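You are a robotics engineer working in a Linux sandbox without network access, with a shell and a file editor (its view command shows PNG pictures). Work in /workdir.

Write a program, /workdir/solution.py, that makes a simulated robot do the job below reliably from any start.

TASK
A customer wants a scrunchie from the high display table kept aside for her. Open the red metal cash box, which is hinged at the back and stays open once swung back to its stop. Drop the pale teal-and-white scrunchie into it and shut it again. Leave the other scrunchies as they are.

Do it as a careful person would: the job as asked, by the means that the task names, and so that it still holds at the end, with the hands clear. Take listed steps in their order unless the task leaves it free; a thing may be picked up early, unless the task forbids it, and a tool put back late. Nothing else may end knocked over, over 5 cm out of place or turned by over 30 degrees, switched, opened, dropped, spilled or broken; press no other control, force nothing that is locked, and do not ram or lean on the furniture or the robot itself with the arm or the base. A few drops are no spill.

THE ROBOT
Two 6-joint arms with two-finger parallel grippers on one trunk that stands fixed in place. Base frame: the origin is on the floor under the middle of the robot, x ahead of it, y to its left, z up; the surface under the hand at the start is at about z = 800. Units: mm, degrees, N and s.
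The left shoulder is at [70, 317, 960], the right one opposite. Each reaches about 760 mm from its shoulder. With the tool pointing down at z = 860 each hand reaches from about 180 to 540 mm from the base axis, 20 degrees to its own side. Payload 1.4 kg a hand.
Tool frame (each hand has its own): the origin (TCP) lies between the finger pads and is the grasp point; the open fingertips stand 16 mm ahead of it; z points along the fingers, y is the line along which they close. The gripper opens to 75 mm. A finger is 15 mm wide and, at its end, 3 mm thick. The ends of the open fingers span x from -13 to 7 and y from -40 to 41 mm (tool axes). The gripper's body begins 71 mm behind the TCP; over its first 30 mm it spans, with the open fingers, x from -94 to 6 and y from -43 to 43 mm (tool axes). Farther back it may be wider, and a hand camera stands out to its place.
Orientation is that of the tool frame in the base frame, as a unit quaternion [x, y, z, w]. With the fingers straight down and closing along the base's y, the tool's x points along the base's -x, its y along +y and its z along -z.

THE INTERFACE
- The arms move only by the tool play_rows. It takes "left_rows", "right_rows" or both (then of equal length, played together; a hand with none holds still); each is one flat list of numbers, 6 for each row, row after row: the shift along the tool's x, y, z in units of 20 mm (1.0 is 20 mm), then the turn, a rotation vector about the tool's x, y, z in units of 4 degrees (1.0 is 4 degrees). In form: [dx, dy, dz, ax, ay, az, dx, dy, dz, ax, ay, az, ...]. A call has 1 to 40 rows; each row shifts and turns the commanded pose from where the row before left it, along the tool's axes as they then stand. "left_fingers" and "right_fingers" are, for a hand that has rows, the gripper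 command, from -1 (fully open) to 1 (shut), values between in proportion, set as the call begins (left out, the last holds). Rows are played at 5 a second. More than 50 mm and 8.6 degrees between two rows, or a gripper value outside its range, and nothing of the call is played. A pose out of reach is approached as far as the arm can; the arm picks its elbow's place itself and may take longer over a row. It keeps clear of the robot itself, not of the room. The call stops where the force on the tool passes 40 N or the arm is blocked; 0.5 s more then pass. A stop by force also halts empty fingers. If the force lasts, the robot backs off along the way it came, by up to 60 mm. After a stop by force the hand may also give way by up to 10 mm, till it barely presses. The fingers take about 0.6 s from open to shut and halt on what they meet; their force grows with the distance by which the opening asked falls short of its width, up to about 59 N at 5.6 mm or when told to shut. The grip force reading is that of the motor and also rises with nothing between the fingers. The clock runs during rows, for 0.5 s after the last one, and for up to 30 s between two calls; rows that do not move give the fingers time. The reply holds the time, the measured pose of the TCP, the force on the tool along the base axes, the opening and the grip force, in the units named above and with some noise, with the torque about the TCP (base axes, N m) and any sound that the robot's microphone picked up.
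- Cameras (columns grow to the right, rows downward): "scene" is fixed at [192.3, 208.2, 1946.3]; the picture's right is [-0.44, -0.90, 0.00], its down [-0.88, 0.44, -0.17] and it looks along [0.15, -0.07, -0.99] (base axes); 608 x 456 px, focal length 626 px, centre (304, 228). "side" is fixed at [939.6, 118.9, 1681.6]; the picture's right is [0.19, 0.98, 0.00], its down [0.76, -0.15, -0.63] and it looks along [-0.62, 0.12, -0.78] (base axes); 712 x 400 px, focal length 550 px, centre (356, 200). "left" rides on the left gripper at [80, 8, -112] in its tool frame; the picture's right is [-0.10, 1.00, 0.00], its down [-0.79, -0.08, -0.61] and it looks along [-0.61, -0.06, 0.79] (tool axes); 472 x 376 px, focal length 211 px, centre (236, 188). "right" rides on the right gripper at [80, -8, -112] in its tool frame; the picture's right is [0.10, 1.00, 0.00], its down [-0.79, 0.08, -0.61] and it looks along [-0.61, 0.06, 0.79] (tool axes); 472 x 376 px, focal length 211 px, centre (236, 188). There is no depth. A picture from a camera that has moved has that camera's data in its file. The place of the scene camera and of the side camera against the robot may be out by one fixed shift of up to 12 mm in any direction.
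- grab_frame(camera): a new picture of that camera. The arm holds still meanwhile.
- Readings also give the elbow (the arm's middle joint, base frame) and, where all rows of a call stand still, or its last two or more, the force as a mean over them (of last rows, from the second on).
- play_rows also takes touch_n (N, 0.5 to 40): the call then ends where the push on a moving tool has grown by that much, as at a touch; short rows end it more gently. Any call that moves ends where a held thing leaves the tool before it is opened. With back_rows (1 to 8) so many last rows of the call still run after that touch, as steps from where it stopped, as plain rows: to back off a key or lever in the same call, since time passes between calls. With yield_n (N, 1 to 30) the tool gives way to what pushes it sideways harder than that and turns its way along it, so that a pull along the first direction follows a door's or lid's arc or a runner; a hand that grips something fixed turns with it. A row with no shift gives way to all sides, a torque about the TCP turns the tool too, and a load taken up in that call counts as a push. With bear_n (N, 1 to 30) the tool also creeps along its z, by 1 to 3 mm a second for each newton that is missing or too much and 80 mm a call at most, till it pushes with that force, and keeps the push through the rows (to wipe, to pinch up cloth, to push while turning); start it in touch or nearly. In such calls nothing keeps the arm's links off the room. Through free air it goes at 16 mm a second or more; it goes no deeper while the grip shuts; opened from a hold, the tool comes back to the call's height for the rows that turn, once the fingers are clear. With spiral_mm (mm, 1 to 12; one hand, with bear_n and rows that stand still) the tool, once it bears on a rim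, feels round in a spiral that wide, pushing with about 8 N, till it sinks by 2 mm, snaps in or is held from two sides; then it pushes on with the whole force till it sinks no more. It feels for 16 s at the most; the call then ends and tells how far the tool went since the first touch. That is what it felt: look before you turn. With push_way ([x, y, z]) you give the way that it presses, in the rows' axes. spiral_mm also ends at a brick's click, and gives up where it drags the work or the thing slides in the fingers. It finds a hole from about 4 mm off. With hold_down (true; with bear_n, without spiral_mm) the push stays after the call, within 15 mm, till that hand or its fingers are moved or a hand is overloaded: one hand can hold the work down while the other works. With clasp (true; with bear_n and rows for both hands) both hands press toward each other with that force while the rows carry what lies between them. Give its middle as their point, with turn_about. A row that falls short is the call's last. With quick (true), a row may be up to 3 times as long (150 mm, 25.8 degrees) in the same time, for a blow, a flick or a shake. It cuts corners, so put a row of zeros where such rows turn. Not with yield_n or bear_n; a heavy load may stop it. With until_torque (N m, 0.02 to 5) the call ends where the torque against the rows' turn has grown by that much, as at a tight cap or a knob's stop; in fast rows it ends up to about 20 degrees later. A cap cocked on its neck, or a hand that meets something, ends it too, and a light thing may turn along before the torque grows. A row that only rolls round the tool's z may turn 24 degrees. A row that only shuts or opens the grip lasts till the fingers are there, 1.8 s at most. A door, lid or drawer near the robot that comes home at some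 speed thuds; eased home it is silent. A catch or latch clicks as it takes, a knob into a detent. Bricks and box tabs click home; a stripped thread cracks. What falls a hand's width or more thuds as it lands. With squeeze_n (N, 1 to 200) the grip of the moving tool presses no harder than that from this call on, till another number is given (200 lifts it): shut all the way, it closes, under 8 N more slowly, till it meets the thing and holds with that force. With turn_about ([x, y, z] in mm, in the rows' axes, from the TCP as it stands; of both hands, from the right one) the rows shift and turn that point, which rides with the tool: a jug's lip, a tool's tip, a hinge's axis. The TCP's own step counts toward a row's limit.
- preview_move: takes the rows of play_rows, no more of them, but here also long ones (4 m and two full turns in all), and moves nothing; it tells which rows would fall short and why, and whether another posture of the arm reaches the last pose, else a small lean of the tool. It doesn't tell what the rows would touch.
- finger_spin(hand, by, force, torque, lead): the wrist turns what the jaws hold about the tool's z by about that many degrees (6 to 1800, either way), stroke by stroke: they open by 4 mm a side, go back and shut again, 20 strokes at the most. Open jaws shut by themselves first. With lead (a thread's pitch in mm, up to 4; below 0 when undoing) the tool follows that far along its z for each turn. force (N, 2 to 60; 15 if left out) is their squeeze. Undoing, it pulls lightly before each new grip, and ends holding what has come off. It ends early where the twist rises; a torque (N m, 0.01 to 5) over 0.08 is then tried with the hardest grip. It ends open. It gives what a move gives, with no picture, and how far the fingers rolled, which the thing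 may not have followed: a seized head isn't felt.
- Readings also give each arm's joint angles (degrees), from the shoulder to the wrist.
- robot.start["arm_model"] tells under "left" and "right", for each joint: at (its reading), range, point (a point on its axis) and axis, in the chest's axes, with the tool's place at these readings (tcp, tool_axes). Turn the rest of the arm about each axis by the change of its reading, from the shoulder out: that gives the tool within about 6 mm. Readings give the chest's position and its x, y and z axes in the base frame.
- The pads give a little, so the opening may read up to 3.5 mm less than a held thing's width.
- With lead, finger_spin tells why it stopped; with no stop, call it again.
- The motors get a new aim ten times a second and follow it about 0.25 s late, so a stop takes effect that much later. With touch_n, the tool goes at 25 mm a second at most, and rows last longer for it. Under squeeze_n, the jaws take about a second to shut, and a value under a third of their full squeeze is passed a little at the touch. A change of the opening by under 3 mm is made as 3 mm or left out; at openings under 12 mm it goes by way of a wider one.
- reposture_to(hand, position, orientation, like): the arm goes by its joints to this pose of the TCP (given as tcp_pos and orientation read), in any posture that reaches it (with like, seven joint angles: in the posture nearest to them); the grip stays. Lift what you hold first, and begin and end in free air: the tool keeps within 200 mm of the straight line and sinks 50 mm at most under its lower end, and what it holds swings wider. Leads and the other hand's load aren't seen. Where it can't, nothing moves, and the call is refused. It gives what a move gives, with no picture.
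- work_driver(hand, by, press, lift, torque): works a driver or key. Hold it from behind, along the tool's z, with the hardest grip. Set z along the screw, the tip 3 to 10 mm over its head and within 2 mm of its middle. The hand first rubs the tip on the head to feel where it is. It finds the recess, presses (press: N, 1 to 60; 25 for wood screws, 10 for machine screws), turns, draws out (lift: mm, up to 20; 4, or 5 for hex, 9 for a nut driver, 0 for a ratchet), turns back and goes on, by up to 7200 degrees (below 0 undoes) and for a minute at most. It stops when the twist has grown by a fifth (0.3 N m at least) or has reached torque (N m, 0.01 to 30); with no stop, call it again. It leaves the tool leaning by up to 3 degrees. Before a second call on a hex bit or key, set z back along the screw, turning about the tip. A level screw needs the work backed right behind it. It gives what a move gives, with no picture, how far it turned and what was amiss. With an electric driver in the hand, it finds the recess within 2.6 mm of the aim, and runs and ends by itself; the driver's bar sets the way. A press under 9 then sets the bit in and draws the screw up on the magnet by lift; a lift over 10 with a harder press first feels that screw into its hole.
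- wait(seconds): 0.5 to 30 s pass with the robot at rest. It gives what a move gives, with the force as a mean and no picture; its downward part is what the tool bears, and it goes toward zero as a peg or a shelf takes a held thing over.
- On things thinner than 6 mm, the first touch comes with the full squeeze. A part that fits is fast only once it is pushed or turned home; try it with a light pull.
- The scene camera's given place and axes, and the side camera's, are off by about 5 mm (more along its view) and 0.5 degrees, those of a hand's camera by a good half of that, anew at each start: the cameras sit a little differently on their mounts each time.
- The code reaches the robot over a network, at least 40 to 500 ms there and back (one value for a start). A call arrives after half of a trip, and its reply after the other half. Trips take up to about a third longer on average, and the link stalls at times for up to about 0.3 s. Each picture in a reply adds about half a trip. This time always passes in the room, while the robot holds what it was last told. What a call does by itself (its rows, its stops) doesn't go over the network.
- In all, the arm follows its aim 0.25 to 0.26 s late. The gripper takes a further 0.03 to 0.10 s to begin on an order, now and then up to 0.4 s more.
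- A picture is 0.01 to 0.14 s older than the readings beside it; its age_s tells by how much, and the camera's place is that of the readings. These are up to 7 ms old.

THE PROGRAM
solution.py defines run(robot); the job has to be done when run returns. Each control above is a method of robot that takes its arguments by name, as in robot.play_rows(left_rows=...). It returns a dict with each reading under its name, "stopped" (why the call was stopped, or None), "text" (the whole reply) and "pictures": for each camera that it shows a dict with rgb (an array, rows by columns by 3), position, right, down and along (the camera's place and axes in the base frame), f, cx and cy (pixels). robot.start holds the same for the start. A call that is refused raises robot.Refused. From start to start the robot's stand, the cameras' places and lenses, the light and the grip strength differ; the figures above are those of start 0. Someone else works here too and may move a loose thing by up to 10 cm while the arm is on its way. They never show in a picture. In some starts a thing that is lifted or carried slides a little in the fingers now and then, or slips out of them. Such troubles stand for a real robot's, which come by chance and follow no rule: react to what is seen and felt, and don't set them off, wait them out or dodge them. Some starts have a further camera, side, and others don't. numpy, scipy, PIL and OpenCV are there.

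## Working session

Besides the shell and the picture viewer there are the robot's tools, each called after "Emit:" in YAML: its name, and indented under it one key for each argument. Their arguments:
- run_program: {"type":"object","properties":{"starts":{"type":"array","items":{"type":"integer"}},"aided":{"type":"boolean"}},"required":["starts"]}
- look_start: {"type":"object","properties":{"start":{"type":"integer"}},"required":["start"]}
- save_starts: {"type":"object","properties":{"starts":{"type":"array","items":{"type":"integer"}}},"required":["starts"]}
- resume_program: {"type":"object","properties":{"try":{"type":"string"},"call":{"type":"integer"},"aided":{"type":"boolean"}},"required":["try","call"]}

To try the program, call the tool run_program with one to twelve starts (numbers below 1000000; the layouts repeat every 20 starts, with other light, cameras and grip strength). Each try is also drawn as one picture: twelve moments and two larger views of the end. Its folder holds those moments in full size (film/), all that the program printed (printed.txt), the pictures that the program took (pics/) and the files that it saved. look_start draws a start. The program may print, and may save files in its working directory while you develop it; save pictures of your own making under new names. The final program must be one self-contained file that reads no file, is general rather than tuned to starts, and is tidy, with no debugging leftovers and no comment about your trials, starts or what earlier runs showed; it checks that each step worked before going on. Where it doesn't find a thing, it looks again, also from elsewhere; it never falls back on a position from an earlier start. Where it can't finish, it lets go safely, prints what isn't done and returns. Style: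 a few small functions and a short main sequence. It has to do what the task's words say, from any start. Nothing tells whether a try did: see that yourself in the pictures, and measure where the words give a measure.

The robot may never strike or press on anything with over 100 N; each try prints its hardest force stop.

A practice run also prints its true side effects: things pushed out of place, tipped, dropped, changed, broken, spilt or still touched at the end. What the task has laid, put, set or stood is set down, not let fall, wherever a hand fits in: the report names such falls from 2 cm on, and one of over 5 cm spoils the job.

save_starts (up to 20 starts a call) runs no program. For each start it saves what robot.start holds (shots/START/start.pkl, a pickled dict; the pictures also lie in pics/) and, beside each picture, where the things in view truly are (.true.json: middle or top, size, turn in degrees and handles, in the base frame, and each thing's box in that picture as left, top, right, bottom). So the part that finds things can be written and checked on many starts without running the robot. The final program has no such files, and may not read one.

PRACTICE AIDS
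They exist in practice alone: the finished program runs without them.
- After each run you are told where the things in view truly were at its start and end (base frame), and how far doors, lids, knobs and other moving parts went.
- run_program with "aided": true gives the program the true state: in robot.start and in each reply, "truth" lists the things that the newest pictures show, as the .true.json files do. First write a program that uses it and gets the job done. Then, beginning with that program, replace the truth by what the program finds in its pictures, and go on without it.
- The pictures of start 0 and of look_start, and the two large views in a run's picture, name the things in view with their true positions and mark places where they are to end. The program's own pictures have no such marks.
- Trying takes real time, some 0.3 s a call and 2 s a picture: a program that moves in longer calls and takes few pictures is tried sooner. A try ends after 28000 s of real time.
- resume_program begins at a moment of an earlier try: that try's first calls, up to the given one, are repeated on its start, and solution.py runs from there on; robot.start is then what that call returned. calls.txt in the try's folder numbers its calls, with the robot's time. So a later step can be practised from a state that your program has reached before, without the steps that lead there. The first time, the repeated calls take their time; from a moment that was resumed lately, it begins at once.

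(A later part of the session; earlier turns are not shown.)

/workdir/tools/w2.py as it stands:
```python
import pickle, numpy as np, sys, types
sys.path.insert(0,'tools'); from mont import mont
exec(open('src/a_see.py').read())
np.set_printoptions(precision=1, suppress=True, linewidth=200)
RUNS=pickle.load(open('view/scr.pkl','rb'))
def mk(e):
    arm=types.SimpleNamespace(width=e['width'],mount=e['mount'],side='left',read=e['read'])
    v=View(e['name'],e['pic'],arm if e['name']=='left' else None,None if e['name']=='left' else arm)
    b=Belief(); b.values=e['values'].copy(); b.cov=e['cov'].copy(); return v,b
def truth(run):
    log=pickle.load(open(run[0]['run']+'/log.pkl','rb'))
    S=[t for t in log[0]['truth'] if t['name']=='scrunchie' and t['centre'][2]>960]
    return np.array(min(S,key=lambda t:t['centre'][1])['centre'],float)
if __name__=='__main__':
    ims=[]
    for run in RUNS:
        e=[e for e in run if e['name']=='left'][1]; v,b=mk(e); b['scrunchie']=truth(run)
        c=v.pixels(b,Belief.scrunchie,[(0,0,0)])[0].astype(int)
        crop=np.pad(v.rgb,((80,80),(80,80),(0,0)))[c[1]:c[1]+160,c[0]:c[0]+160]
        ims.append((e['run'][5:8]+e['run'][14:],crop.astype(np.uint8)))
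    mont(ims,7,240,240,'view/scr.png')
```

Emit:
run_program:
  starts: [16,30,31,33,34,36]
  aided: true

```text
start 16: the program ran to its end; ended at 325 s after 176 calls; force stops 0; side effects: float box lid was changed; picture: runs/053_start16/film.png
truly, at the start (base frame, mm): scrunchie middle [461.0, 438.0, 971.0], turned -10.0 degrees; cash box middle [422.0, 208.0, 826.0], turned -79.0 degrees; zip pouch middle [467.0, -201.0, 857.0], turned 100.0 degrees; shoe riser middle [479.0, -443.0, 828.0], turned 100.0 degrees; sneaker middle [480.0, -448.0, 904.0], turned 94.0 degrees; scrunchie middle [423.0, 467.0, 943.0], turned -110.0 degrees; scrunchie middle [454.0, 566.0, 943.0], turned -160.0 degrees; quilted handbag middle [449.0, -10.0, 880.0], turned 100.0 degrees; woven shoulder bag middle [401.0, -24.0, 1072.0], turned 100.0 degrees; pedestal tray middle [486.0, 498.0, 873.0], turned 100.0 degrees; sneaker middle [620.0, -436.0, 848.0], turned 92.0 degrees; scrunchie middle [491.0, 528.0, 971.0], turned -60.0 degrees; sweater on a hanger middle [121.0, 907.0, 941.0], turned 86.0 degrees; visor middle [654.0, -157.0, 836.0], turned 96.0 degrees; sweater on a hanger middle [75.0, 910.0, 941.0], turned 86.0 degrees; scrunchie middle [523.0, 434.0, 943.0], turned 100.0 degrees
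truly, at the end (base frame, mm): scrunchie middle [437.0, 424.0, 964.0], turned -2.0 degrees; cash box middle [430.0, 206.0, 827.0], turned -77.0 degrees; scrunchie middle [422.0, 466.0, 943.0], turned -108.0 degrees; scrunchie middle [454.0, 566.0, 943.0], turned -160.0 degrees; scrunchie middle [491.0, 528.0, 971.0], turned -60.0 degrees; zip pouch middle [467.0, -201.0, 857.0], turned 100.0 degrees; pedestal tray middle [486.0, 498.0, 873.0], turned 100.0 degrees; woven shoulder bag middle [401.0, -24.0, 1072.0], turned 100.0 degrees; scrunchie middle [524.0, 434.0, 943.0], turned 100.0 degrees; sneaker middle [480.0, -448.0, 904.0], turned 94.0 degrees; shoe riser middle [479.0, -443.0, 828.0], turned 100.0 degrees; scrunchie middle [550.0, 530.0, 943.0], turned 150.0 degrees; quilted handbag middle [450.0, -14.0, 880.0], turned 101.0 degrees; cash box lid middle [557.0, 235.0, 934.0], turned to 105.0 degrees (shut 0.0, open 105.0)
truly, parts that move: cash box lid turns from 0 (shut) to 105 (open) degrees: -0 at the start, -0 to 105 on the way, 105 at the end
Not done: put the teal scrunchie into it, shut the cash box

start 30: the program ran to its end; ended at 134 s after 87 calls; force stops 0; side effects: none; picture: runs/053_start30/film.png
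truly, at the start (base frame, mm): scrunchie middle [497.0, 473.0, 971.0], turned -10.0 degrees; cash box middle [457.0, 243.0, 826.0], turned -79.0 degrees; shoe riser middle [515.0, -407.0, 828.0], turned 100.0 degrees; sneaker middle [516.0, -412.0, 904.0], turned 94.0 degrees; zip pouch middle [503.0, -165.0, 857.0], turned 100.0 degrees; sneaker middle [656.0, -400.0, 848.0], turned 92.0 degrees; scrunchie middle [458.0, 502.0, 943.0], turned -110.0 degrees; scrunchie middle [489.0, 601.0, 943.0], turned -160.0 degrees; sweater on a hanger middle [156.0, 942.0, 941.0], turned 86.0 degrees; sweater on a hanger middle [111.0, 945.0, 941.0], turned 86.0 degrees; quilted handbag middle [484.0, 25.0, 880.0], turned 100.0 degrees; visor middle [689.0, -121.0, 836.0], turned 96.0 degrees; pedestal tray middle [521.0, 534.0, 873.0], turned 100.0 degrees; sweater on a hanger middle [65.0, 949.0, 941.0], turned 86.0 degrees; woven shoulder bag middle [436.0, 11.0, 1072.0], turned 100.0 degrees; scrunchie middle [526.0, 563.0, 971.0], turned -60.0 degrees
truly, at the end (base frame, mm): scrunchie middle [449.0, 248.0, 817.0], turned 1.0 degrees; cash box middle [453.0, 242.0, 827.0], turned -78.0 degrees; shoe riser middle [515.0, -407.0, 828.0], turned 100.0 degrees; sneaker middle [516.0, -412.0, 904.0], turned 94.0 degrees; zip pouch middle [503.0, -165.0, 857.0], turned 100.0 degrees; scrunchie middle [458.0, 502.0, 943.0], turned -110.0 degrees; sneaker middle [656.0, -400.0, 848.0], turned 92.0 degrees; scrunchie middle [489.0, 601.0, 943.0], turned -160.0 degrees; scrunchie middle [526.0, 563.0, 971.0], turned -60.0 degrees; quilted handbag middle [484.0, 25.0, 880.0], turned 100.0 degrees; visor middle [689.0, -121.0, 836.0], turned 96.0 degrees; pedestal tray middle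 [521.0, 534.0, 873.0], turned 100.0 degrees; woven shoulder bag middle [436.0, 11.0, 1072.0], turned 100.0 degrees; scrunchie middle [559.0, 470.0, 943.0], turned 100.0 degrees; cash box lid middle [451.0, 242.0, 876.0], turned to -0.0 degrees (shut 0.0, open 105.0); scrunchie middle [585.0, 565.0, 943.0], turned 150.0 degrees
truly, parts that move: cash box lid turns from 0 (shut) to 105 (open) degrees: -0 at the start, -0 to 105 on the way, -0 at the end
Done.

start 31: the program ran to its end; ended at 203 s after 107 calls; force stops 0; side effects: none; picture: runs/053_start31/film.png
truly, at the start (base frame, mm): scrunchie middle [458.0, 441.0, 971.0], turned -12.0 degrees; cash box middle [422.0, 208.0, 826.0], turned -79.0 degrees; zip pouch middle [467.0, -201.0, 857.0], turned 100.0 degrees; shoe riser middle [479.0, -443.0, 828.0], turned 100.0 degrees; sneaker middle [480.0, -448.0, 904.0], turned 94.0 degrees; scrunchie middle [421.0, 471.0, 943.0], turned -113.0 degrees; scrunchie middle [456.0, 569.0, 943.0], turned -162.0 degrees; quilted handbag middle [449.0, -10.0, 880.0], turned 100.0 degrees; pedestal tray middle [486.0, 501.0, 873.0], turned 97.0 degrees; woven shoulder bag middle [401.0, -24.0, 1072.0], turned 100.0 degrees; scrunchie middle [492.0, 529.0, 971.0], turned -63.0 degrees; sneaker middle [620.0, -436.0, 848.0], turned 92.0 degrees; visor middle [654.0, -157.0, 836.0], turned 96.0 degrees; sweater on a hanger middle [121.0, 907.0, 941.0], turned 86.0 degrees; scrunchie middle [519.0, 434.0, 943.0], turned 97.0 degrees; sweater on a hanger middle [75.0, 910.0, 941.0], turned 86.0 degrees
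truly, at the end (base frame, mm): scrunchie middle [427.0, 216.0, 817.0], turned -14.0 degrees; cash box middle [433.0, 210.0, 827.0], turned -79.0 degrees; scrunchie middle [421.0, 472.0, 943.0], turned -113.0 degrees; scrunchie middle [456.0, 569.0, 943.0], turned -162.0 degrees; scrunchie middle [492.0, 529.0, 971.0], turned -63.0 degrees; zip pouch middle [467.0, -201.0, 857.0], turned 100.0 degrees; pedestal tray middle [486.0, 501.0, 873.0], turned 97.0 degrees; woven shoulder bag middle [401.0, -24.0, 1072.0], turned 100.0 degrees; scrunchie middle [521.0, 433.0, 943.0], turned 96.0 degrees; sneaker middle [480.0, -448.0, 904.0], turned 94.0 degrees; shoe riser middle [479.0, -443.0, 828.0], turned 100.0 degrees; scrunchie middle [551.0, 529.0, 943.0], turned 147.0 degrees; quilted handbag middle [449.0, -10.0, 880.0], turned 100.0 degrees; cash box lid middle [431.0, 209.0, 876.0], turned to -0.0 degrees (shut 0.0, open 105.0)
truly, parts that move: cash box lid turns from 0 (shut) to 105 (open) degrees: -0 at the start, -0 to 105 on the way, -0 at the end
Done.

start 33: the program ran to its end; ended at 205 s after 115 calls; force stops 0; side effects: none; picture: runs/053_start33/film.png
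truly, at the start (base frame, mm): scrunchie middle [461.0, 438.0, 971.0], turned -10.0 degrees; cash box middle [422.0, 208.0, 826.0], turned -79.0 degrees; zip pouch middle [467.0, -201.0, 857.0], turned 100.0 degrees; shoe riser middle [479.0, -443.0, 828.0], turned 100.0 degrees; sneaker middle [480.0, -448.0, 904.0], turned 94.0 degrees; scrunchie middle [423.0, 467.0, 943.0], turned -110.0 degrees; scrunchie middle [454.0, 566.0, 943.0], turned -160.0 degrees; quilted handbag middle [449.0, -10.0, 880.0], turned 100.0 degrees; pedestal tray middle [486.0, 498.0, 873.0], turned 100.0 degrees; woven shoulder bag middle [401.0, -24.0, 1072.0], turned 100.0 degrees; scrunchie middle [491.0, 528.0, 971.0], turned -60.0 degrees; sneaker middle [620.0, -436.0, 848.0], turned 92.0 degrees; visor middle [654.0, -157.0, 836.0], turned 96.0 degrees; scrunchie middle [523.0, 434.0, 943.0], turned 100.0 degrees; sweater on a hanger middle [121.0, 907.0, 941.0], turned 86.0 degrees; scrunchie middle [550.0, 530.0, 943.0], turned 150.0 degrees
truly, at the end (base frame, mm): scrunchie middle [433.0, 212.0, 817.0], turned -17.0 degrees; cash box middle [429.0, 208.0, 827.0], turned -78.0 degrees; scrunchie middle [422.0, 469.0, 943.0], turned -110.0 degrees; scrunchie middle [454.0, 566.0, 943.0], turned -160.0 degrees; scrunchie middle [491.0, 528.0, 971.0], turned -60.0 degrees; zip pouch middle [467.0, -201.0, 857.0], turned 100.0 degrees; woven shoulder bag middle [401.0, -24.0, 1072.0], turned 100.0 degrees; pedestal tray middle [486.0, 498.0, 873.0], turned 100.0 degrees; scrunchie middle [524.0, 434.0, 943.0], turned 100.0 degrees; sneaker middle [480.0, -448.0, 904.0], turned 94.0 degrees; shoe riser middle [479.0, -443.0, 828.0], turned 100.0 degrees; scrunchie middle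 [550.0, 530.0, 943.0], turned 150.0 degrees; cash box lid middle [427.0, 207.0, 876.0], turned to -0.0 degrees (shut 0.0, open 105.0); quilted handbag middle [450.0, -12.0, 880.0], turned 100.0 degrees
truly, parts that move: cash box lid turns from 0 (shut) to 105 (open) degrees: -0 at the start, -0 to 105 on the way, -0 at the end
Done.

start 34: the program ran to its end; ended at 198 s after 125 calls; force stops 0; side effects: none; picture: runs/053_start34/film.png
truly, at the start (base frame, mm): scrunchie middle [497.0, 473.0, 971.0], turned -10.0 degrees; cash box middle [457.0, 243.0, 826.0], turned -79.0 degrees; shoe riser middle [515.0, -407.0, 828.0], turned 100.0 degrees; sneaker middle [516.0, -412.0, 904.0], turned 94.0 degrees; zip pouch middle [503.0, -165.0, 857.0], turned 100.0 degrees; sneaker middle [656.0, -400.0, 848.0], turned 92.0 degrees; scrunchie middle [458.0, 502.0, 943.0], turned -110.0 degrees; scrunchie middle [489.0, 601.0, 943.0], turned -160.0 degrees; sweater on a hanger middle [156.0, 942.0, 941.0], turned 86.0 degrees; sweater on a hanger middle [111.0, 945.0, 941.0], turned 86.0 degrees; quilted handbag middle [484.0, 25.0, 880.0], turned 100.0 degrees; visor middle [689.0, -121.0, 836.0], turned 96.0 degrees; sweater on a hanger middle [65.0, 949.0, 941.0], turned 86.0 degrees; woven shoulder bag middle [436.0, 11.0, 1072.0], turned 100.0 degrees; pedestal tray middle [521.0, 534.0, 873.0], turned 100.0 degrees; scrunchie middle [526.0, 563.0, 971.0], turned -60.0 degrees
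truly, at the end (base frame, mm): scrunchie middle [452.0, 262.0, 817.0], turned -3.0 degrees; cash box middle [449.0, 253.0, 826.0], turned -76.0 degrees; scrunchie middle [458.0, 502.0, 943.0], turned -110.0 degrees; scrunchie middle [489.0, 602.0, 943.0], turned -159.0 degrees; scrunchie middle [526.0, 564.0, 971.0], turned -59.0 degrees; zip pouch middle [503.0, -165.0, 857.0], turned 100.0 degrees; pedestal tray middle [522.0, 534.0, 873.0], turned 100.0 degrees; woven shoulder bag middle [436.0, 11.0, 1072.0], turned 100.0 degrees; sneaker middle [516.0, -412.0, 904.0], turned 94.0 degrees; scrunchie middle [559.0, 470.0, 943.0], turned 100.0 degrees; cash box lid middle [446.0, 252.0, 876.0], turned to -0.0 degrees (shut 0.0, open 105.0); shoe riser middle [515.0, -407.0, 828.0], turned 100.0 degrees; scrunchie middle [585.0, 566.0, 943.0], turned 150.0 degrees; quilted handbag middle [484.0, 25.0, 880.0], turned 100.0 degrees
truly, parts that move: cash box lid turns from 0 (shut) to 105 (open) degrees: -0 at the start, -0 to 105 on the way, -0 at the end
Done.

start 36: the program ran to its end; ended at 215 s after 138 calls; force stops 0; side effects: float box lid was changed; picture: runs/053_start36/film.png
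truly, at the start (base frame, mm): scrunchie middle [461.0, 438.0, 971.0], turned -10.0 degrees; cash box middle [422.0, 208.0, 826.0], turned -79.0 degrees; zip pouch middle [467.0, -201.0, 857.0], turned 100.0 degrees; shoe riser middle [479.0, -443.0, 828.0], turned 100.0 degrees; sneaker middle [480.0, -448.0, 904.0], turned 94.0 degrees; scrunchie middle [423.0, 467.0, 943.0], turned -110.0 degrees; scrunchie middle [454.0, 566.0, 943.0], turned -160.0 degrees; quilted handbag middle [449.0, -10.0, 880.0], turned 100.0 degrees; woven shoulder bag middle [401.0, -24.0, 1072.0], turned 100.0 degrees; pedestal tray middle [486.0, 498.0, 873.0], turned 100.0 degrees; sneaker middle [620.0, -436.0, 848.0], turned 92.0 degrees; scrunchie middle [491.0, 528.0, 971.0], turned -60.0 degrees; sweater on a hanger middle [121.0, 907.0, 941.0], turned 86.0 degrees; visor middle [654.0, -157.0, 836.0], turned 96.0 degrees; sweater on a hanger middle [75.0, 910.0, 941.0], turned 86.0 degrees; scrunchie middle [523.0, 434.0, 943.0], turned 100.0 degrees
truly, at the end (base frame, mm): scrunchie middle [438.0, 423.0, 964.0], turned -6.0 degrees; cash box middle [422.0, 206.0, 827.0], turned -80.0 degrees; scrunchie middle [422.0, 467.0, 943.0], turned -109.0 degrees; scrunchie middle [454.0, 566.0, 943.0], turned -160.0 degrees; zip pouch middle [467.0, -201.0, 857.0], turned 100.0 degrees; scrunchie middle [491.0, 528.0, 971.0], turned -60.0 degrees; woven shoulder bag middle [401.0, -24.0, 1072.0], turned 100.0 degrees; pedestal tray middle [486.0, 498.0, 873.0], turned 100.0 degrees; sneaker middle [480.0, -448.0, 904.0], turned 94.0 degrees; scrunchie middle [524.0, 434.0, 943.0], turned 100.0 degrees; shoe riser middle [479.0, -443.0, 828.0], turned 100.0 degrees; scrunchie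 middle [550.0, 530.0, 943.0], turned 150.0 degrees; quilted handbag middle [449.0, -11.0, 880.0], turned 100.0 degrees; cash box lid middle [550.0, 230.0, 934.0], turned to 105.0 degrees (shut 0.0, open 105.0)
truly, parts that move: cash box lid turns from 0 (shut) to 105 (open) degrees: -0 at the start, -0 to 105 on the way, 105 at the end
Not done: put the teal scrunchie into it, shut the cash box
```

```bash
cd /workdir; for s in 16 36; do echo == $s; grep -n -A45 "TRY put" runs/053_start$s/out.txt | cut -c1-170 | head -70; done
```

```text
== 16
73:TRY put the teal scrunchie into it
74-  fit21 scr scene 0.35 [-148  -72] teal 0.38 sh 0.91 [1.6] err [  34.7   44.8 -133.3]
75-  fit22 scr scene 0.33 [-144  -68] teal 0.27 sh 0.98 [2.] err [  4.7  10.2 -39.9]
76-  fit23 scr side 0.31 [ 16 -32] teal 0.30 sh 0.91 [-5.8] err [ 2.7  2.2 -4.5]
77-  ! 114 left hand would fall short: row 1, 2 (row 1: joint 4 at its end (1 is at the shoulder); short by 101
78-  ! 115 left hand would fall short: row 1 (row 1: joint 4 at its end (1 is at the shoulder); short by 55.0 m
79-  fit24 scr left 0.35 [-4  8] teal 0.60 sh 0.98 [1.] err [ 2.6 -0.6  6.7]
80-  fit25 scr left 0.31 [-8 68] teal 0.58 sh 0.92 [1.3] err [ 3.4 -0.2  4.9]
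81-  fit26 scr left 0.33 [ 0 -4] teal 0.56 sh 0.96 [0.6] err [-0.2  1.2  3.1]
82-in box [ 87.6 220.6 175.8]
83-  ! 121 left hand would fall short: row 1, 2 (row 1: joint 4 at its end (1 is at the shoulder); short by 25.
84-  ! 122 left hand would fall short: row 1 (row 1: joint 4 at its end (1 is at the shoulder); short by 16.0 m
85-pitch 68
86-  fit27 scr left 0.30 [ 4 -8] teal 0.50 sh 0.93 [0.6] err [-1.9  2.1  2.4]
87-servo [0.3 0.6 2.1] [0. 0. 0.]
88-down [ -1.3 -28.8  -9.9] [1.8 0.8 2. ]
89-grip 18.1
90-  fit28 box left 0.75 [np.float64(1.42), np.float64(1.42)] sh 0.68 tilt 0.0 lid -2.9/105.0 err [-7.   1.3 -1.7 -1.2]
91-  ! 135 left hand OOR: row 3 (row 3: joint 4 at its end (1 is at the shoulder); short by 6.0 mm and 0.0 degr
92-laid  l [ 57.9 190.  280. ] F[-4.5  0.3 -3.4] w13.9 box [ 7.4 -3.6  1. ] 2.0 0 lid 105.0
93-  ! 137 heard: thud
94-  ! 138 left hand OOR: row 1 (row 1: joint 4 at its end (1 is at the shoulder); short by 8.0 mm and 0.0 degr
95:TRY put the teal scrunchie into it
96-  fit29 scr scene 0.33 [-16  -4] teal 0.50 sh 0.88 [2.7] err [ -5.   11.3 -93. ]
97-  fit30 scr scene 0.32 [-4  8] teal 0.49 sh 0.95 [1.6] err [-15.   -0.6 -59.6]
98-  fit31 scr side 0.20 [48 24] teal 0.10 sh 0.45 [-0.5] err [-20.5  -8.4 -36.1]
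99-  ! 142 left hand would fall short: row 1, 2 (row 1: joint 4 at its end (1 is at the shoulder); short by 85.
100-  ! 143 left hand would fall short: row 1 (row 1: joint 4 at its end (1 is at the shoulder); short by 25.0 m
101-  fit32 scr left 0.25 [-20  52] teal 0.19 sh 0.39 [1.2] err [ 28.1 -27.5 -42.7]
102-  fit33 scr left 0.25 [-28  84] teal 0.18 sh 0.52 [1.5] err [ 62.2 -38.3 -73.5]
103:TRY put the teal scrunchie into it
104-  fit34 scr scene 0.32 [ -8 -16] teal 0.50 sh 0.86 [2.7] err [ -5.4  10.8 -91.9]
105-  fit35 scr scene 0.32 [-4 -4] teal 0.49 sh 0.97 [1.5] err [-14.8  -0.6 -60.4]
106-  fit36 scr side 0.19 [48 24] teal 0.07 sh 0.00 [1.5] err [-14.8  -0.6 -60.4]
107-  ! 150 left hand would fall short: row 1, 2 (row 1: joint 4 at its end (1 is at the shoulder); short by 85.
108-  ! 151 left hand would fall short: row 1 (row 1: joint 4 at its end (1 is at the shoulder); short by 25.0 m
109-  fit37 scr left 0.26 [-28  80] teal 0.42 sh 0.52 [1.5] err [ 40.  -38.1 -59.6]
110-  fit38 scr left 0.25 [-20  52] teal 0.21 sh 0.40 [1.2] err [ 31.5 -27.8 -45.9]
111-  fit39 scr left 0.20 [ 32 -24] teal 0.22 sh 0.30 [3.9] err [ 44.4 -42.2 -62.4]
112:TRY put the teal scrunchie into it
113-  fit40 scr scene 0.34 [-32  12] teal 0.50 sh 0.86 [2.6] err [ -4.8  11.7 -95.2]
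114-  fit41 scr scene 0.32 [-28  24] teal 0.48 sh 0.95 [1.5] err [-14.3   0.4 -63.3]
115-  fit42 scr side 0.20 [48 24] teal 0.04 sh 0.18 [2.5] err [-10.2   5.3 -79.4]
116-  ! 160 left hand would fall short: row 1, 2 (row 1: joint 4 at its end (1 is at the shoulder); short by 89.
117-  ! 161 left hand would fall short: row 1 (row 1: joint 4 at its end (1 is at the shoulder); short by 33.0 m
118-  fit43 scr left 0.28 [-28  80] teal 0.18 sh 0.42 [1.5] err [ 49.8 -39.1 -72.9]
119-  fit44 scr left 0.27 [-20  48] teal 0.18 sh 0.34 [1.2] err [ 29.1 -28.  -45.9]
120:TRY put the teal scrunchie into it
121-  fit45 scr scene 0.33 [-12 -12] teal 0.50 sh 0.86 [2.6] err [ -5.5  10.9 -93.5]
122-  fit46 scr scene 0.31 [-4  0] teal 0.49 sh 0.97 [1.5] err [-15.2  -0.9 -60.7]
123-  fit47 scr side 0.20 [48 24] teal 0.10 sh 0.45 [-0.6] err [-20.9  -8.8 -36.4]
124-  ! 168 left hand would fall short: row 1, 2 (row 1: joint 4 at its end (1 is at the shoulder); short by 87.
125-  ! 169 left hand would fall short: row 1 (row 1: joint 4 at its end (1 is at the shoulder); short by 31.0 m
126-  fit48 scr left 0.26 [-16  52] teal 0.24 sh 0.39 [1.2] err [ 34.9 -27.5 -46.4]
127-  fit49 scr left 0.26 [-24  80] teal 0.35 sh 0.50 [1.5] err [ 44.3 -38.8 -64.9]
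128-  fit50 scr left 0.20 [ 36 -32] teal 0.20 sh 0.31 [2.8] err [ 43.7 -42.7 -68. ]
129-end  l [ 68.  142.2 247.6] F[-5.2  0.1 -3.5] w53.9 box [ 7.4 -3.6  1. ] 2.0 0 lid 105.0
== 36
56:TRY put the teal scrunchie into it
57-  fit9 scr scene 0.37 [-160  -20] teal 0.41 sh 0.73 [1.5] err [  90.1   11.5 -135.8]
58-  fit10 scr scene 0.36 [-160   -8] teal 0.37 sh 0.95 [2.6] err [ 14.8  -0.2 -11.6]
59-  fit11 scr side 0.36 [  4 -12] teal 0.63 sh 0.85 [0.5] err [ 6.3 -2.8  5.5]
60-  ! 80 left hand would fall short: row 1, 2 (row 1: joint 4 at its end (1 is at the shoulder); short by 102
61-  ! 81 left hand would fall short: row 1, 2 (row 1: joint 4 at its end (1 is at the shoulder); short by 55.
62-  fit12 scr left 0.30 [-8 72] teal 0.53 sh 0.93 [1.3] err [ 8.  -2.  10.4]
63-  fit13 scr left 0.28 [-4 12] teal 0.53 sh 0.99 [1.1] err [ 7.6 -2.3 12.1]
64-  fit14 scr left 0.31 [ 0 -4] teal 0.56 sh 0.96 [1.2] err [ 5.1 -1.3  8.7]
65-in box [ 81.2 223.  179.6]
66-  ! 87 left hand would fall short: row 1, 2 (row 1: joint 4 at its end (1 is at the shoulder); short by 27.
67-  ! 88 left hand would fall short: row 1 (row 1: joint 4 at its end (1 is at the shoulder); short by 17.0 m
68-pitch 68
69-  fit15 scr left 0.28 [ 0 -8] teal 0.52 sh 0.98 [1.5] err [ 3.5 -1.4  8.3]
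70-servo [-0.1 -2.4 -1.1] [0. 0. 0.]
71-down [ -0.1 -28.8 -11.4] [2.6 0.9 2. ]
72-grip 19.9
73-  fit16 box left 0.80 [np.float64(1.52), np.float64(1.48)] sh 0.72 tilt 0.0 lid -2.6/105.0 err [ 5.2 -0.1 -0.2 -1. ]
74-  ! 101 left hand OOR: row 3 (row 3: joint 4 at its end (1 is at the shoulder); short by 4.0 mm and 0.0 degr
75-laid  l [ 48.4 190.3 290.8] F[-4.3 -1.2 -4.8] w13.7 box [-0.3 -2.   1. ] -1.0 0 lid 105.0
76-  ! 104 left hand OOR: row 1 (row 1: joint 4 at its end (1 is at the shoulder); short by 4.0 mm and 1.0 degr
77:TRY put the teal scrunchie into it
78-  fit17 scr scene 0.31 [ -8 -24] teal 0.29 sh 0.64 [0.7] err [  66.5   -6.2 -164.8]
79-  fit18 scr scene 0.29 [ 4 -8] teal 0.19 sh 0.55 [0.7] err [ 23.9 -12.7 -92. ]
80-  fit19 scr side 0.26 [-60  12] teal 0.00 sh 0.00 [0.7] err [  66.5   -6.2 -164.8]
81-  ! 108 left hand would fall short: row 1, 2 (row 1: joint 4 at its end (1 is at the shoulder); short by 142
82-  ! 109 left hand would fall short: row 1, 2 (row 1: joint 4 at its end (1 is at the shoulder); short by 87.
83-  ! 110 left hand would fall short: row 1 (row 1: joint 4 at its end (1 is at the shoulder); short by 18.0 m
84-  fit20 scr left 0.23 [-40  32] teal 0.32 sh 0.48 [1.2] err [  99.6  -72.  -123.2]
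85-  fit21 scr left 0.22 [-28 -44] teal 0.24 sh 0.50 [0.7] err [ 45.7 -42.3 -60.7]
86-  fit22 scr left 0.07 [ 48 -12] teal 0.00 sh 0.00 [1.2] err [  99.6  -72.  -123.2]
87:TRY put the teal scrunchie into it
88-  fit23 scr scene 0.31 [-12  48] teal 0.20 sh 0.52 [0.5] err [  29.   -12.3 -100.6]
89-  fit24 scr scene 0.29 [-24  32] teal 0.30 sh 0.64 [0.7] err [  67.1   -6.4 -166. ]
90-  fit25 scr side 0.27 [-60  12] teal 0.00 sh 0.00 [0.7] err [  67.1   -6.4 -166. ]
91-  ! 119 left hand would fall short: row 1, 2 (row 1: joint 4 at its end (1 is at the shoulder); short by 139
92-  ! 120 left hand would fall short: row 1, 2 (row 1: joint 4 at its end (1 is at the shoulder); short by 85.
93-  ! 121 left hand would fall short: row 1 (row 1: joint 4 at its end (1 is at the shoulder); short by 13.0 m
94-  fit26 scr left 0.23 [-28 -44] teal 0.22 sh 0.46 [0.7] err [ 42.2 -42.  -56.2]
95-  fit27 scr left 0.22 [-32   0] teal 0.24 sh 0.56 [0.9] err [ 66.4 -55.4 -90.5]
96:TRY put the teal scrunchie into it
97-  fit28 scr scene 0.32 [4 4] teal 0.23 sh 0.59 [0.7] err [  65.8   -6.8 -166. ]
98-  fit29 scr scene 0.30 [16 20] teal 0.19 sh 0.48 [0.8] err [ 22.7 -12.8 -90. ]
99-  fit30 scr side 0.35 [  44 -100] teal 0.57 sh 0.55 [-0.2] err [-175.  -188.8 -217.2]
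100-  fit31 scr side 0.29 [ 236 -268] teal 0.00 sh 0.00 [1.] err [ 67.1  -6.4 -81. ]
101-  fit32 scr left 0.17 [100 144] teal 0.00 sh 0.00 [1.] err [-175.  -188.8 -156. ]
102-  fit33 scr left 0.14 [-20 132] teal 0.00 sh 0.00 [1.] err [-175.  -188.8  -81. ]
103:TRY put the teal scrunchie into it
104-  fit34 scr scene 0.31 [-140  -64] teal 0.23 sh 0.69 [0.7] err [  65.5   -7.  -164.8]
105-  fit35 scr scene 0.30 [-140  -52] teal 0.19 sh 0.55 [0.7] err [ 24.  -12.9 -91.8]
106-  fit36 scr side 0.26 [-8 56] teal 0.45 sh 0.35 [-2.] err [-179.6 -206.  -235.9]
107-  fit37 scr side 0.26 [-16  32] teal 0.54 sh 0.38 [-0.6] err [-146.2 -207.  -237.5]
108-  fit38 scr left 0.16 [100 144] teal 0.00 sh 0.00 [1.] err [-146.2 -207.  -156. ]
109-  fit39 scr left 0.15 [108 124] teal 0.00 sh 0.93 [1.1] err [ 86.4  30.  -59.3]
110-end  l [-138.1   92.7  240.5] F[-3.1  1.6 -3. ] w53.8 box [-0.3 -2.   1. ] -1.0 0 lid 105.0
```

```bash
cd /workdir; cat tools/mont.py | head -30; cd runs/053_start16; python3 - <<'E'
import cv2, numpy as np
ims=[cv2.imread(f'fit{k:03d}.jpg') for k in (28,32,33,37)]
ims=[cv2.resize(i,(708,564)) for i in ims]
cv2.imwrite('/workdir/view/m.png', np.vstack([np.hstack(ims[:2]),np.hstack(ims[2:])]))
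E
```

```text
import pickle, numpy as np, cv2, sys
def mont(ims, cols, w, h, out):
    rows=(len(ims)+cols-1)//cols
    M=np.zeros((rows*h,cols*w,3),np.uint8)
    for k,(n,im) in enumerate(ims):
        s=min(w/im.shape[1],h/im.shape[0]); im=cv2.resize(im,(int(im.shape[1]*s),int(im.shape[0]*s)),interpolation=cv2.INTER_AREA if s<1 else cv2.INTER_CUBIC)
        im=im.copy(); cv2.putText(im,str(n),(4,18),0,0.6,(0,255,0),2)
        M[k//cols*h:k//cols*h+im.shape[0],k%cols*w:k%cols*w+im.shape[1]]=im
    cv2.imwrite(out,M[...,::-1])
if __name__=='__main__':
    S={}
    for i in range(20):
        try: S[i]=pickle.load(open(f'shots/{i}/start.pkl','rb'))
        except: pass
    L=[(i,s['pictures']['scene']['rgb']) for i,s in S.items()]
    mont(L[:9],3,608,456,'view/sc1.png'); mont(L[9:],3,608,456,'view/sc2.png')
    L=[(i,s['pictures']['side']['rgb']) for i,s in S.items() if 'side' in s['pictures']]
    mont(L,4,500,300,'view/sd.png')
```

View /workdir/view/m.png

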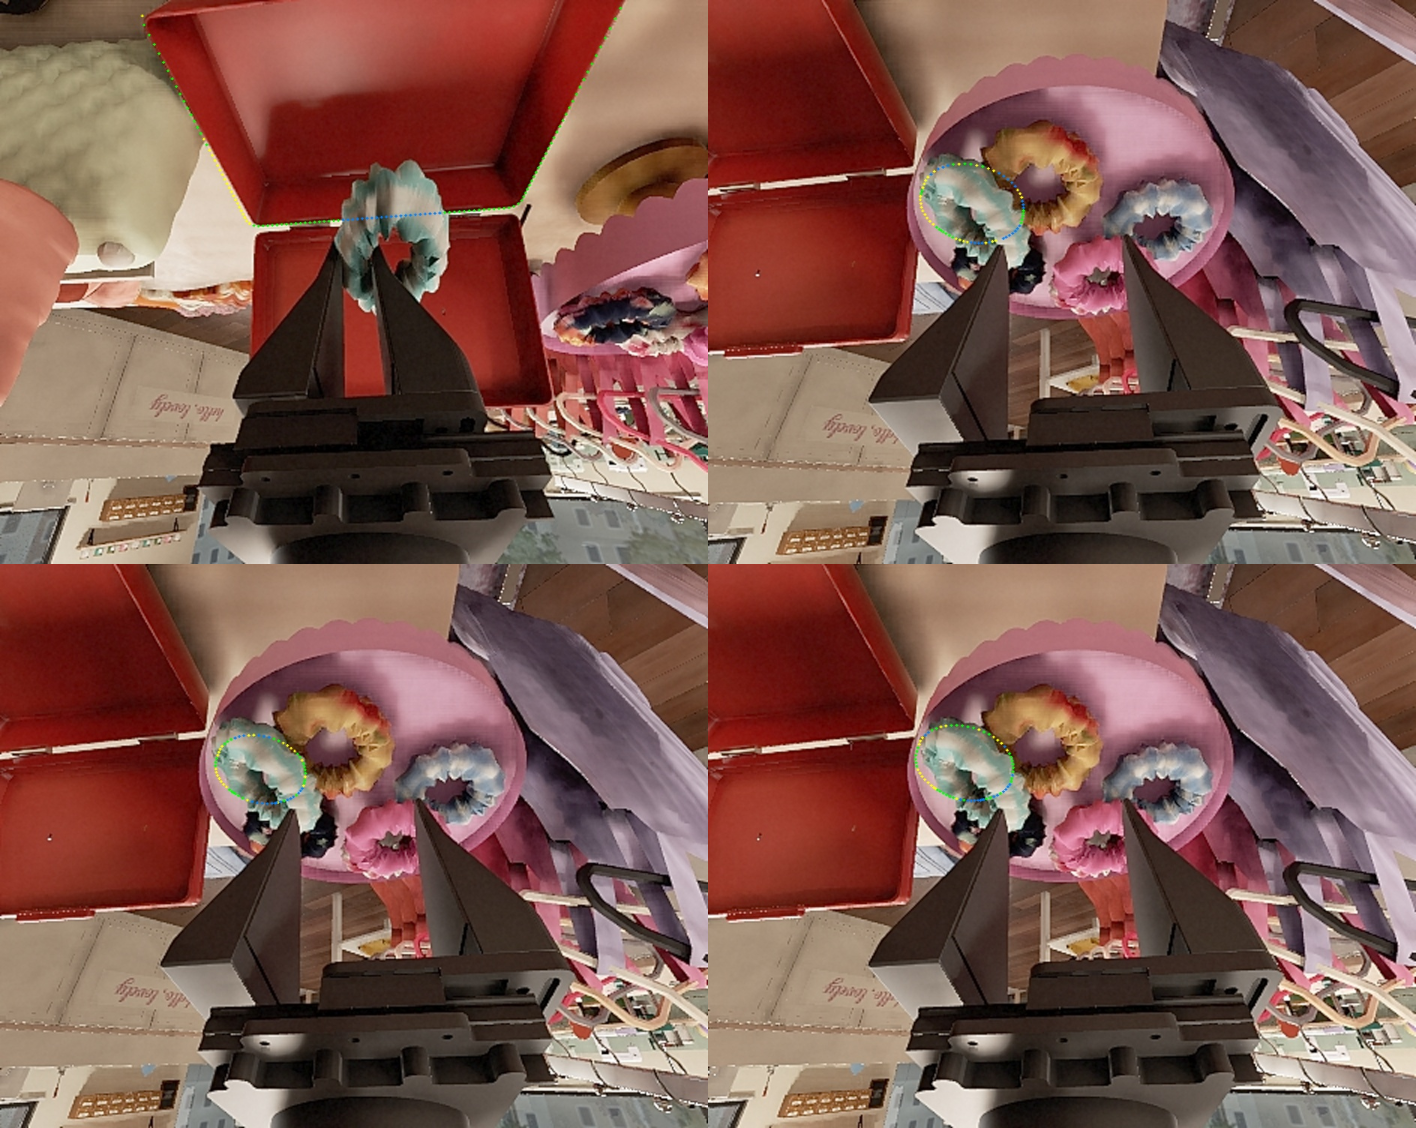

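```bash
cd /workdir; grep -h "box .*float64" runs/053_start*/out.txt | sed 's/np.float64//g' | cut -c1-110 | head -70; cat tools/w3.py; sed -n 1,72p runs/053_start16/out.txt | cut -c1-130 | grep -v "fit\|servo"
```

```text
  fit0 box scene 0.84 [(1.82), (1.66)] sh 0.97 tilt -0.0 lid 0.2/-0.0 err [-10.6   1.   -0.6   0.1]
  fit1 box side 0.58 [(1.32)] sh 0.74 tilt -0.0 lid -0.2/-0.0 err [ 0.2 -9.5 -3.4  0.1]
  fit2 box left 0.53 [(1.46), (0.83)] sh 0.93 tilt -0.0 lid 0.5/-0.0 err [-3.8 -6.  -3.7 -0.1]
  fit9 box left 0.72 [(1.64), (0.74)] sh 0.93 tilt 0.0 lid 0.8/-0.0 err [-10.8  -1.8  -1.4  -0.1]
  fit10 box left 0.71 [(1.64), (0.65)] sh 0.94 tilt 0.0 lid 0.8/-0.0 err [-10.1  -2.   -1.4  -0.1]
  fit20 box left 0.50 [(1.15), (1.44)] sh 0.94 tilt 0.0 lid 105.1/105.0 err [-8.4 -1.2 -1.3 -0.1]
  fit28 box left 0.75 [(1.42), (1.42)] sh 0.68 tilt 0.0 lid -2.9/105.0 err [-7.   1.3 -1.7 -1.2]
  fit0 box scene 0.80 [(1.72), (1.6)] sh 0.92 tilt 0.0 lid 0.0/-0.0 err [-3.4  7.2 -0.9 -0.1]
  fit1 box side 0.73 [(1.59)] sh 0.86 tilt 0.0 lid -0.3/-0.0 err [-6.1 11.9 -0.6  0. ]
  fit2 box left 0.68 [(1.44), (0.83)] sh 0.76 tilt 0.0 lid 0.4/-0.0 err [ 0.3  2.3 -1.5  0.3]
  fit5 box left 0.58 [(1.14), (1.47)] sh 0.89 tilt -0.0 lid 105.1/105.0 err [ 2.2  0.1 -0.4 -0.1]
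  fit14 box left 0.61 [(1.45), (1.48)] sh 0.87 tilt -0.0 lid 104.4/105.0 err [ 3.9 -1.  -1.2 -0.2]
  fit16 box left 0.47 [(1.01), (1.34)] sh 0.87 tilt -0.0 lid 105.3/105.0 err [ 0.7  0.2  2.  -0.4]
  fit17 box left 0.53 [(1.48), (1.2)] sh 0.94 tilt -0.0 lid -3.2/105.0 err [-2.7  4.5  1.5  0. ]
  fit18 box left 0.68 [(1.39), (0.71)] sh 0.71 tilt -0.0 lid 0.5/-0.0 err [-2.2  3.8  1.7 -0. ]
  fit0 box scene 0.77 [(1.48), (1.34)] sh 0.72 tilt 0.0 lid -0.0/-0.0 err [ 3.8  0.2  1.  -0.4]
  fit1 box side 0.84 [(1.82)] sh 0.99 tilt 0.0 lid -0.3/-0.0 err [-2.7  4.9  0.6 -0.2]
  fit2 box left 0.66 [(1.45), (0.83)] sh 0.79 tilt 0.0 lid 0.6/-0.0 err [-0.3 -3.6 -0.2 -0.3]
  fit9 box left 0.56 [(1.19), (1.44)] sh 0.89 tilt -0.0 lid 105.0/105.0 err [-3.7 -1.7  3.8  0.4]
  fit17 box left 0.57 [(1.08), (1.4)] sh 0.83 tilt 0.0 lid 105.5/105.0 err [-3.6 -1.5  3.1  0.6]
  fit19 box left 0.48 [(1.03), (1.38)] sh 0.90 tilt 0.0 lid 105.3/105.0 err [-3.  -2.5  2.9  0.5]
  fit20 box left 0.53 [(1.26), (1.31)] sh 0.78 tilt 0.0 lid -0.4/105.0 err [ 0.9 -1.9  3.2  0.2]
  fit21 box left 0.62 [(1.35), (0.79)] sh 0.73 tilt 0.0 lid 0.5/-0.0 err [-1.2 -2.6  3.3  0. ]
  fit0 box scene 0.80 [(1.79), (1.63)] sh 0.99 tilt 0.0 lid -0.1/-0.0 err [ 4.   7.1 -0.4 -0.1]
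  fit1 box side 0.79 [(1.63)] sh 0.84 tilt 0.0 lid 0.2/-0.0 err [9.6 5.7 0.6 0.1]
  fit2 box left 0.42 [(1.22), (0.72)] sh 0.79 tilt 0.0 lid 0.1/-0.0 err [ 4.2 -5.4  1.3  1. ]
  fit11 box left 0.56 [(1.12), (1.44)] sh 0.89 tilt -0.0 lid 105.3/105.0 err [ 1.3 -7.3  0.8 -1. ]
  fit19 box left 0.57 [(1.27), (1.5)] sh 0.93 tilt 0.0 lid 104.6/105.0 err [ 4.6 -4.4  0.2 -0.6]
  fit21 box left 0.45 [(0.99), (1.32)] sh 0.86 tilt 0.0 lid 105.4/105.0 err [ 0.3 -5.5  3.6 -0.3]
  fit22 box left 0.55 [(1.31), (1.29)] sh 0.76 tilt -0.0 lid 103.6/105.0 err [12.  -0.2  3.9 -0. ]
  fit23 box left 0.54 [(1.32), (0.68)] sh 0.78 tilt -0.0 lid 0.5/-0.0 err [ 7.  -5.   4.1  0.5]
  fit0 box scene 0.82 [(1.55), (1.44)] sh 0.73 tilt -0.0 lid 0.1/-0.0 err [-4.   0.3 -0.6 -0.3]
  fit1 box side 0.75 [(1.56)] sh 0.82 tilt -0.0 lid 0.5/-0.0 err [-2.9 -3.6 -0.6 -0.1]
  fit2 box left 0.70 [(1.49), (0.9)] sh 0.79 tilt -0.0 lid 0.3/-0.0 err [-0.2 -0.8 -1.3  0. ]
  fit10 box left 0.56 [(1.25), (1.48)] sh 0.92 tilt 0.0 lid 105.2/105.0 err [ 4.8 -6.2 -6.8 -1.1]
  fit18 box left 0.57 [(1.36), (1.43)] sh 0.86 tilt 0.0 lid 104.6/105.0 err [ 8.6 -2.8 -7.1 -0.9]
  fit20 box left 0.46 [(1.03), (1.32)] sh 0.87 tilt 0.0 lid 105.4/105.0 err [ 4.9 -3.6 -3.6 -1. ]
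  fit21 box left 0.47 [(1.4), (0.95)] sh 0.93 tilt 0.0 lid -2.0/105.0 err [-3.1 -1.7 -3.9 -1.9]
  fit22 box left 0.74 [(1.53), (0.79)] sh 0.80 tilt 0.0 lid 0.6/-0.0 err [-1.4 -1.3 -3.9 -0.7]
  fit0 box scene 0.86 [(1.66), (1.52)] sh 0.79 tilt -0.0 lid -0.1/-0.0 err [ 20.1 -11.1  -0.6   0.3]
  fit1 box side 0.59 [(1.35)] sh 0.76 tilt 0.0 lid -0.3/-0.0 err [14.7 -8.2 -1.2  0.4]
  fit2 box left 0.51 [(1.18), (0.63)] sh 0.67 tilt 0.0 lid 0.2/-0.0 err [ 2.5 -3.5 -2.5 -0.1]
  fit8 box left 0.60 [(1.36), (1.47)] sh 0.87 tilt 0.0 lid 105.1/105.0 err [ 0.8 -1.4  0.4  0.2]
  fit16 box left 0.80 [(1.52), (1.48)] sh 0.72 tilt 0.0 lid -2.6/105.0 err [ 5.2 -0.1 -0.2 -1. ]
exec(open('tools/w2.py').read().split("if __name__")[0])
import os
if not os.path.exists('view/scr_truth.pkl'): pickle.dump([truth(r) for r in RUNS],open('view/scr_truth.pkl','wb'))
TR=pickle.load(open('view/scr_truth.pkl','rb'))
def cloth(rgb):
    r, g, b = np.moveaxis(np.log(rgb + 25), -1, 0)
    return (np.clip((0.14 + g - (r + b) / 2) / 0.08, 0, 1) * np.clip((0.42 - g + b) / 0.15, 0, 1) * np.clip((rgb[..., 1] - 30) / 40, 0, 1))
RH=float(sys.argv[2]) if len(sys.argv)>2 else 17
HOLE=[(Solid([(RH*np.cos(a),RH*np.sin(a),z) for a in np.arange(20)*np.pi/10 for z in (-0.5,0.5)]),Belief.scrunchie)]
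def notpale(rgb): return 1-paleness(rgb)
def outer(view,belief,reach,colour):
    score, shift = view.search(belief, SCRUNCHIE_PARTS, tealness if colour is paleness else lambda c: (cloth(c)+tealness(c))/2, reach)
    size = view.focal / norm(belief["scrunchie"] - view.camera(belief)[:3, 3])
    fitted, share = view.fit(belief, SCRUNCHIE_PARTS, colour, ["scrunchie", "ruffle"], shift,[3 + 6 * size, 3 + 4 * size, 2 + 4 * size], max(1, 2 * size))
    return fitted,score,share,SCRUNCHIE_PARTS
def hole(view,belief,reach):
    score, shift = view.search(belief, SCRUNCHIE_PARTS, tealness, reach)
    size = view.focal / norm(belief["scrunchie"] - view.camera(belief)[:3, 3])
    fitted, share = view.fit(belief, HOLE, notpale, ["scrunchie", "ruffle"], shift,[3 + 8 * size, 3 + 4 * size, 2 + 4 * size], max(1, 2 * size))
    return fitted,score,share,HOLE
M={'old':lambda *a:outer(*a,paleness),'cloth':lambda *a:outer(*a,cloth),'hole':hole}[sys.argv[1]]
ims=[]; E=[]
for run,T in zip(RUNS,TR):
    seq=[e for e in run if e['name']=='left'][:-1]
    if '052_start30' in run[0]['run']: seq=seq[-3:]
    b=None; txt=''
    for k,e in enumerate(seq):
        v,b0=mk(e)
        if b is None: b=b0
        else:
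            b.loosen('scrunchie',(1,1,0)); b.loosen('left wrist',(.8,.8,.8,.3,.3,.3))
        b,score,share,parts=M(v,b,e['reach']); txt+=f' {score:.2f}/{share:.2f}'
    E.append(b['scrunchie']-T); print(run[0]['run'][5:],E[-1],b['ruffle'],txt)
    im=cv2.resize(v.rgb,None,fx=2,fy=2).clip(0,255).astype(np.uint8)
    for fr,p,n in v.outline(b,parts,v.gripper):
        for u in v.pixels(b,fr,p): cv2.circle(im,tuple(np.int32(u*2+.5)),2,(0,255,0),-1)
    c=(v.pixels(b,Belief.scrunchie,[(0,0,0)])[0]*2).astype(int)
    ims.append((run[0]['run'][5:8]+run[0]['run'][14:],np.pad(im,((180,180),(180,180),(0,0)))[c[1]:c[1]+360,c[0]:c[0]+360]))
print('mean',np.mean(E,0),'sd',np.std(E,0)); mont(ims,7,240,240,f'view/scr_{sys.argv[1]}.png')
  ! 2 left hand OOR: row 9 (row 9: joint 4 at its end (1 is at the shoulder); short by 15.0 mm and 0.0 deg
TRY open the cash box
pinch 69.5 [-82.8  -0.6  57.5]
tilt [20.2  4.1  3.3]  l [-84.2   2.   76.8] F[-5.4  1.5 -7.2] w69.7 box [ 4.   0.3 10.1] 0.0 7 lid 0.1
tilt [13.9  1.   1.1]  l [-78.1   3.9  79. ] F[-8.   2.9 -5.1] w69.7 box [ 9.   0.4 11.1] -1.0 8 lid 0.1
tilt [3.3 1.1 0.8]  l [-67.7   2.1  79.4] F[-8.   2.8 -5.2] w69.7 box [18.9 -1.3 11.3] -1.0 8 lid 0.1
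foot False 0.1
  ! 34 right hand OOR: row 4 (row 4: the arm would meet the robot's body; short by 5.0 mm and 0.0 degrees)
  ! 35 right hand OOR: row 1 (row 1: the arm would meet the robot's body; short by 8.0 mm and 1.0 degrees)
stem3  l [-91.4   0.   53.4] F[-5.7  2.3 -5.2] w69.7 h0p59 r [-91.6  -1.7  26.5] F[-3.9 -2.9  2. ] w52.0 h23p15 box [17.8 -1.1 14.
  ! 36 right hand OOR: row 1 (row 1: the arm would meet the robot's body; short by 7.0 mm and 1.0 degrees)
pull 10 7.0 0  l [-92.1   0.   53.5] F[-1.7 -0.1 -6.1] w69.7 h0p59 r [-91.5  -1.7  26.4] F[-3.1 -2.9  2.6] w52.0 h23p15 box [17.8 
pull end  l [-91.9   0.1  53.4] F[-4.2  1.5 -6.2] w69.7 h0p59 r [-91.4  -1.7  26.4] F[-3.5 -2.7  2.5] w52.0 h23p15 box [17.8 -1.1 
foot False 0.1
slide [-8.4 -1.7] 0.8  l [-92.3   0.   52.4] F[-3.8  0.9 -5.3] w69.7 box [17.7 -1.1 14.6] -1.0 8 lid 0.1
TRY open the cash box
pinch 69.6 [-80.6  -1.1  56.1]
tilt [ 6.8  0.5 -3.2]  l [-81.7  -2.2  82.3] F[-6.7  3.  -6. ] w69.7 box [23.9 -1.6 13.2] 0.0 10 lid 0.1
tilt [ 2.8  0.4 -2.8]  l [-77.8  -2.7  81.9] F[-7.2  2.9 -4.6] w69.7 box [27.9 -2.2 13.2] 0.0 9 lid 0.1
foot False 0.1
stem3  l [-90.7   0.3  52.2] F[-4.2  2.5 -5.3] w69.7 h2p48 r [-73.7   2.1  21.7] F[-7.2 -2.   6. ] w51.7 h22p14 box [25.9 -2.7 18.
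pull 10 7.0 63  l [-93.1  -0.8  52.7] F[ 6.6 -1.6 -7.4] w69.7 h2p49 r [-70.1   0.1  21.1] F[-12.7  -5.6   7.8] w51.2 h21p13 box [2
foot False 0.2
pull 16 8.3 84  l [-94.4   0.5  51.7] F[13.2  0.5 -7.7] w69.6 h2p49 r [-67.8  -0.3  19. ] F[-18.7  -6.4  10.1] w50.9 h22p13 box [2
foot False 0.2
pull 22 9.6 105  l [-92.5   1.   61.4] F[17.4  0.3 -4.4] w69.6 h2p47 r [-63.7  -2.3  17.5] F[-23.7  -5.9  11.2] w50.2 h21p13 box [
pull end  l [-87.4   0.7  65.6] F[-0.9 -1.4 -1. ] w69.6 h2p46 r [-67.6   3.2  24.1] F[-5.6 -2.4  5.4] w51.9 h22p11 box [31.4 -0.9 
foot True 13.9
foot True 19.8
slide [-30.5  -0. ] 2.2  l [-80.3   0.  114.1] F[-4.1 -0.7 -4.5] w69.5 box [32.2 -1.   1. ] 0.0 0 lid 19.8
slide [-20.7   1.5] 1.0  l [-77.4   0.  120.3] F[ 6.1 -2.3 -2.2] w69.7 box [23.2 -1.4  1. ] 2.0 0 lid 22.5
slide [-5.  -0.4] -1.7  l [-77.6   0.  119.5] F[ 7.7 -2.1 -5.2] w69.8 box [8.2 0.4 1. ] 2.0 0 lid 22.2
  ! 95 left hand would fall short: row 1 (row 1: joint 4 at its end (1 is at the shoulder); short by 39.0 m
  ! 96 left hand would fall short: row 1 (row 1: joint 4 at its end (1 is at the shoulder); short by 22.0 m
  ! 98 left hand would fall short: row 1 (row 1: joint 4 at its end (1 is at the shoulder); short by 67.0 m
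  ! 99 left hand would fall short: row 1 (row 1: joint 4 at its end (1 is at the shoulder); short by 51.0 m
  ! 100 left hand would fall short: row 1 (row 1: joint 4 at its end (1 is at the shoulder); short by 33.0 m
  ! 101 left hand would fall short: row 1 (row 1: the arm can't take that pose from this posture; short by 1
  ! 104 stopped in row 5 (left hand): the held thing left the tool; the commanded pose is now the measured o
swing 70 58  l [136.9  -0.6 232. ] F[ 3.  -1.1 -1. ] w41.9 box [ 7.5 -3.5  1. ] 2.0 0 lid 105.0
```

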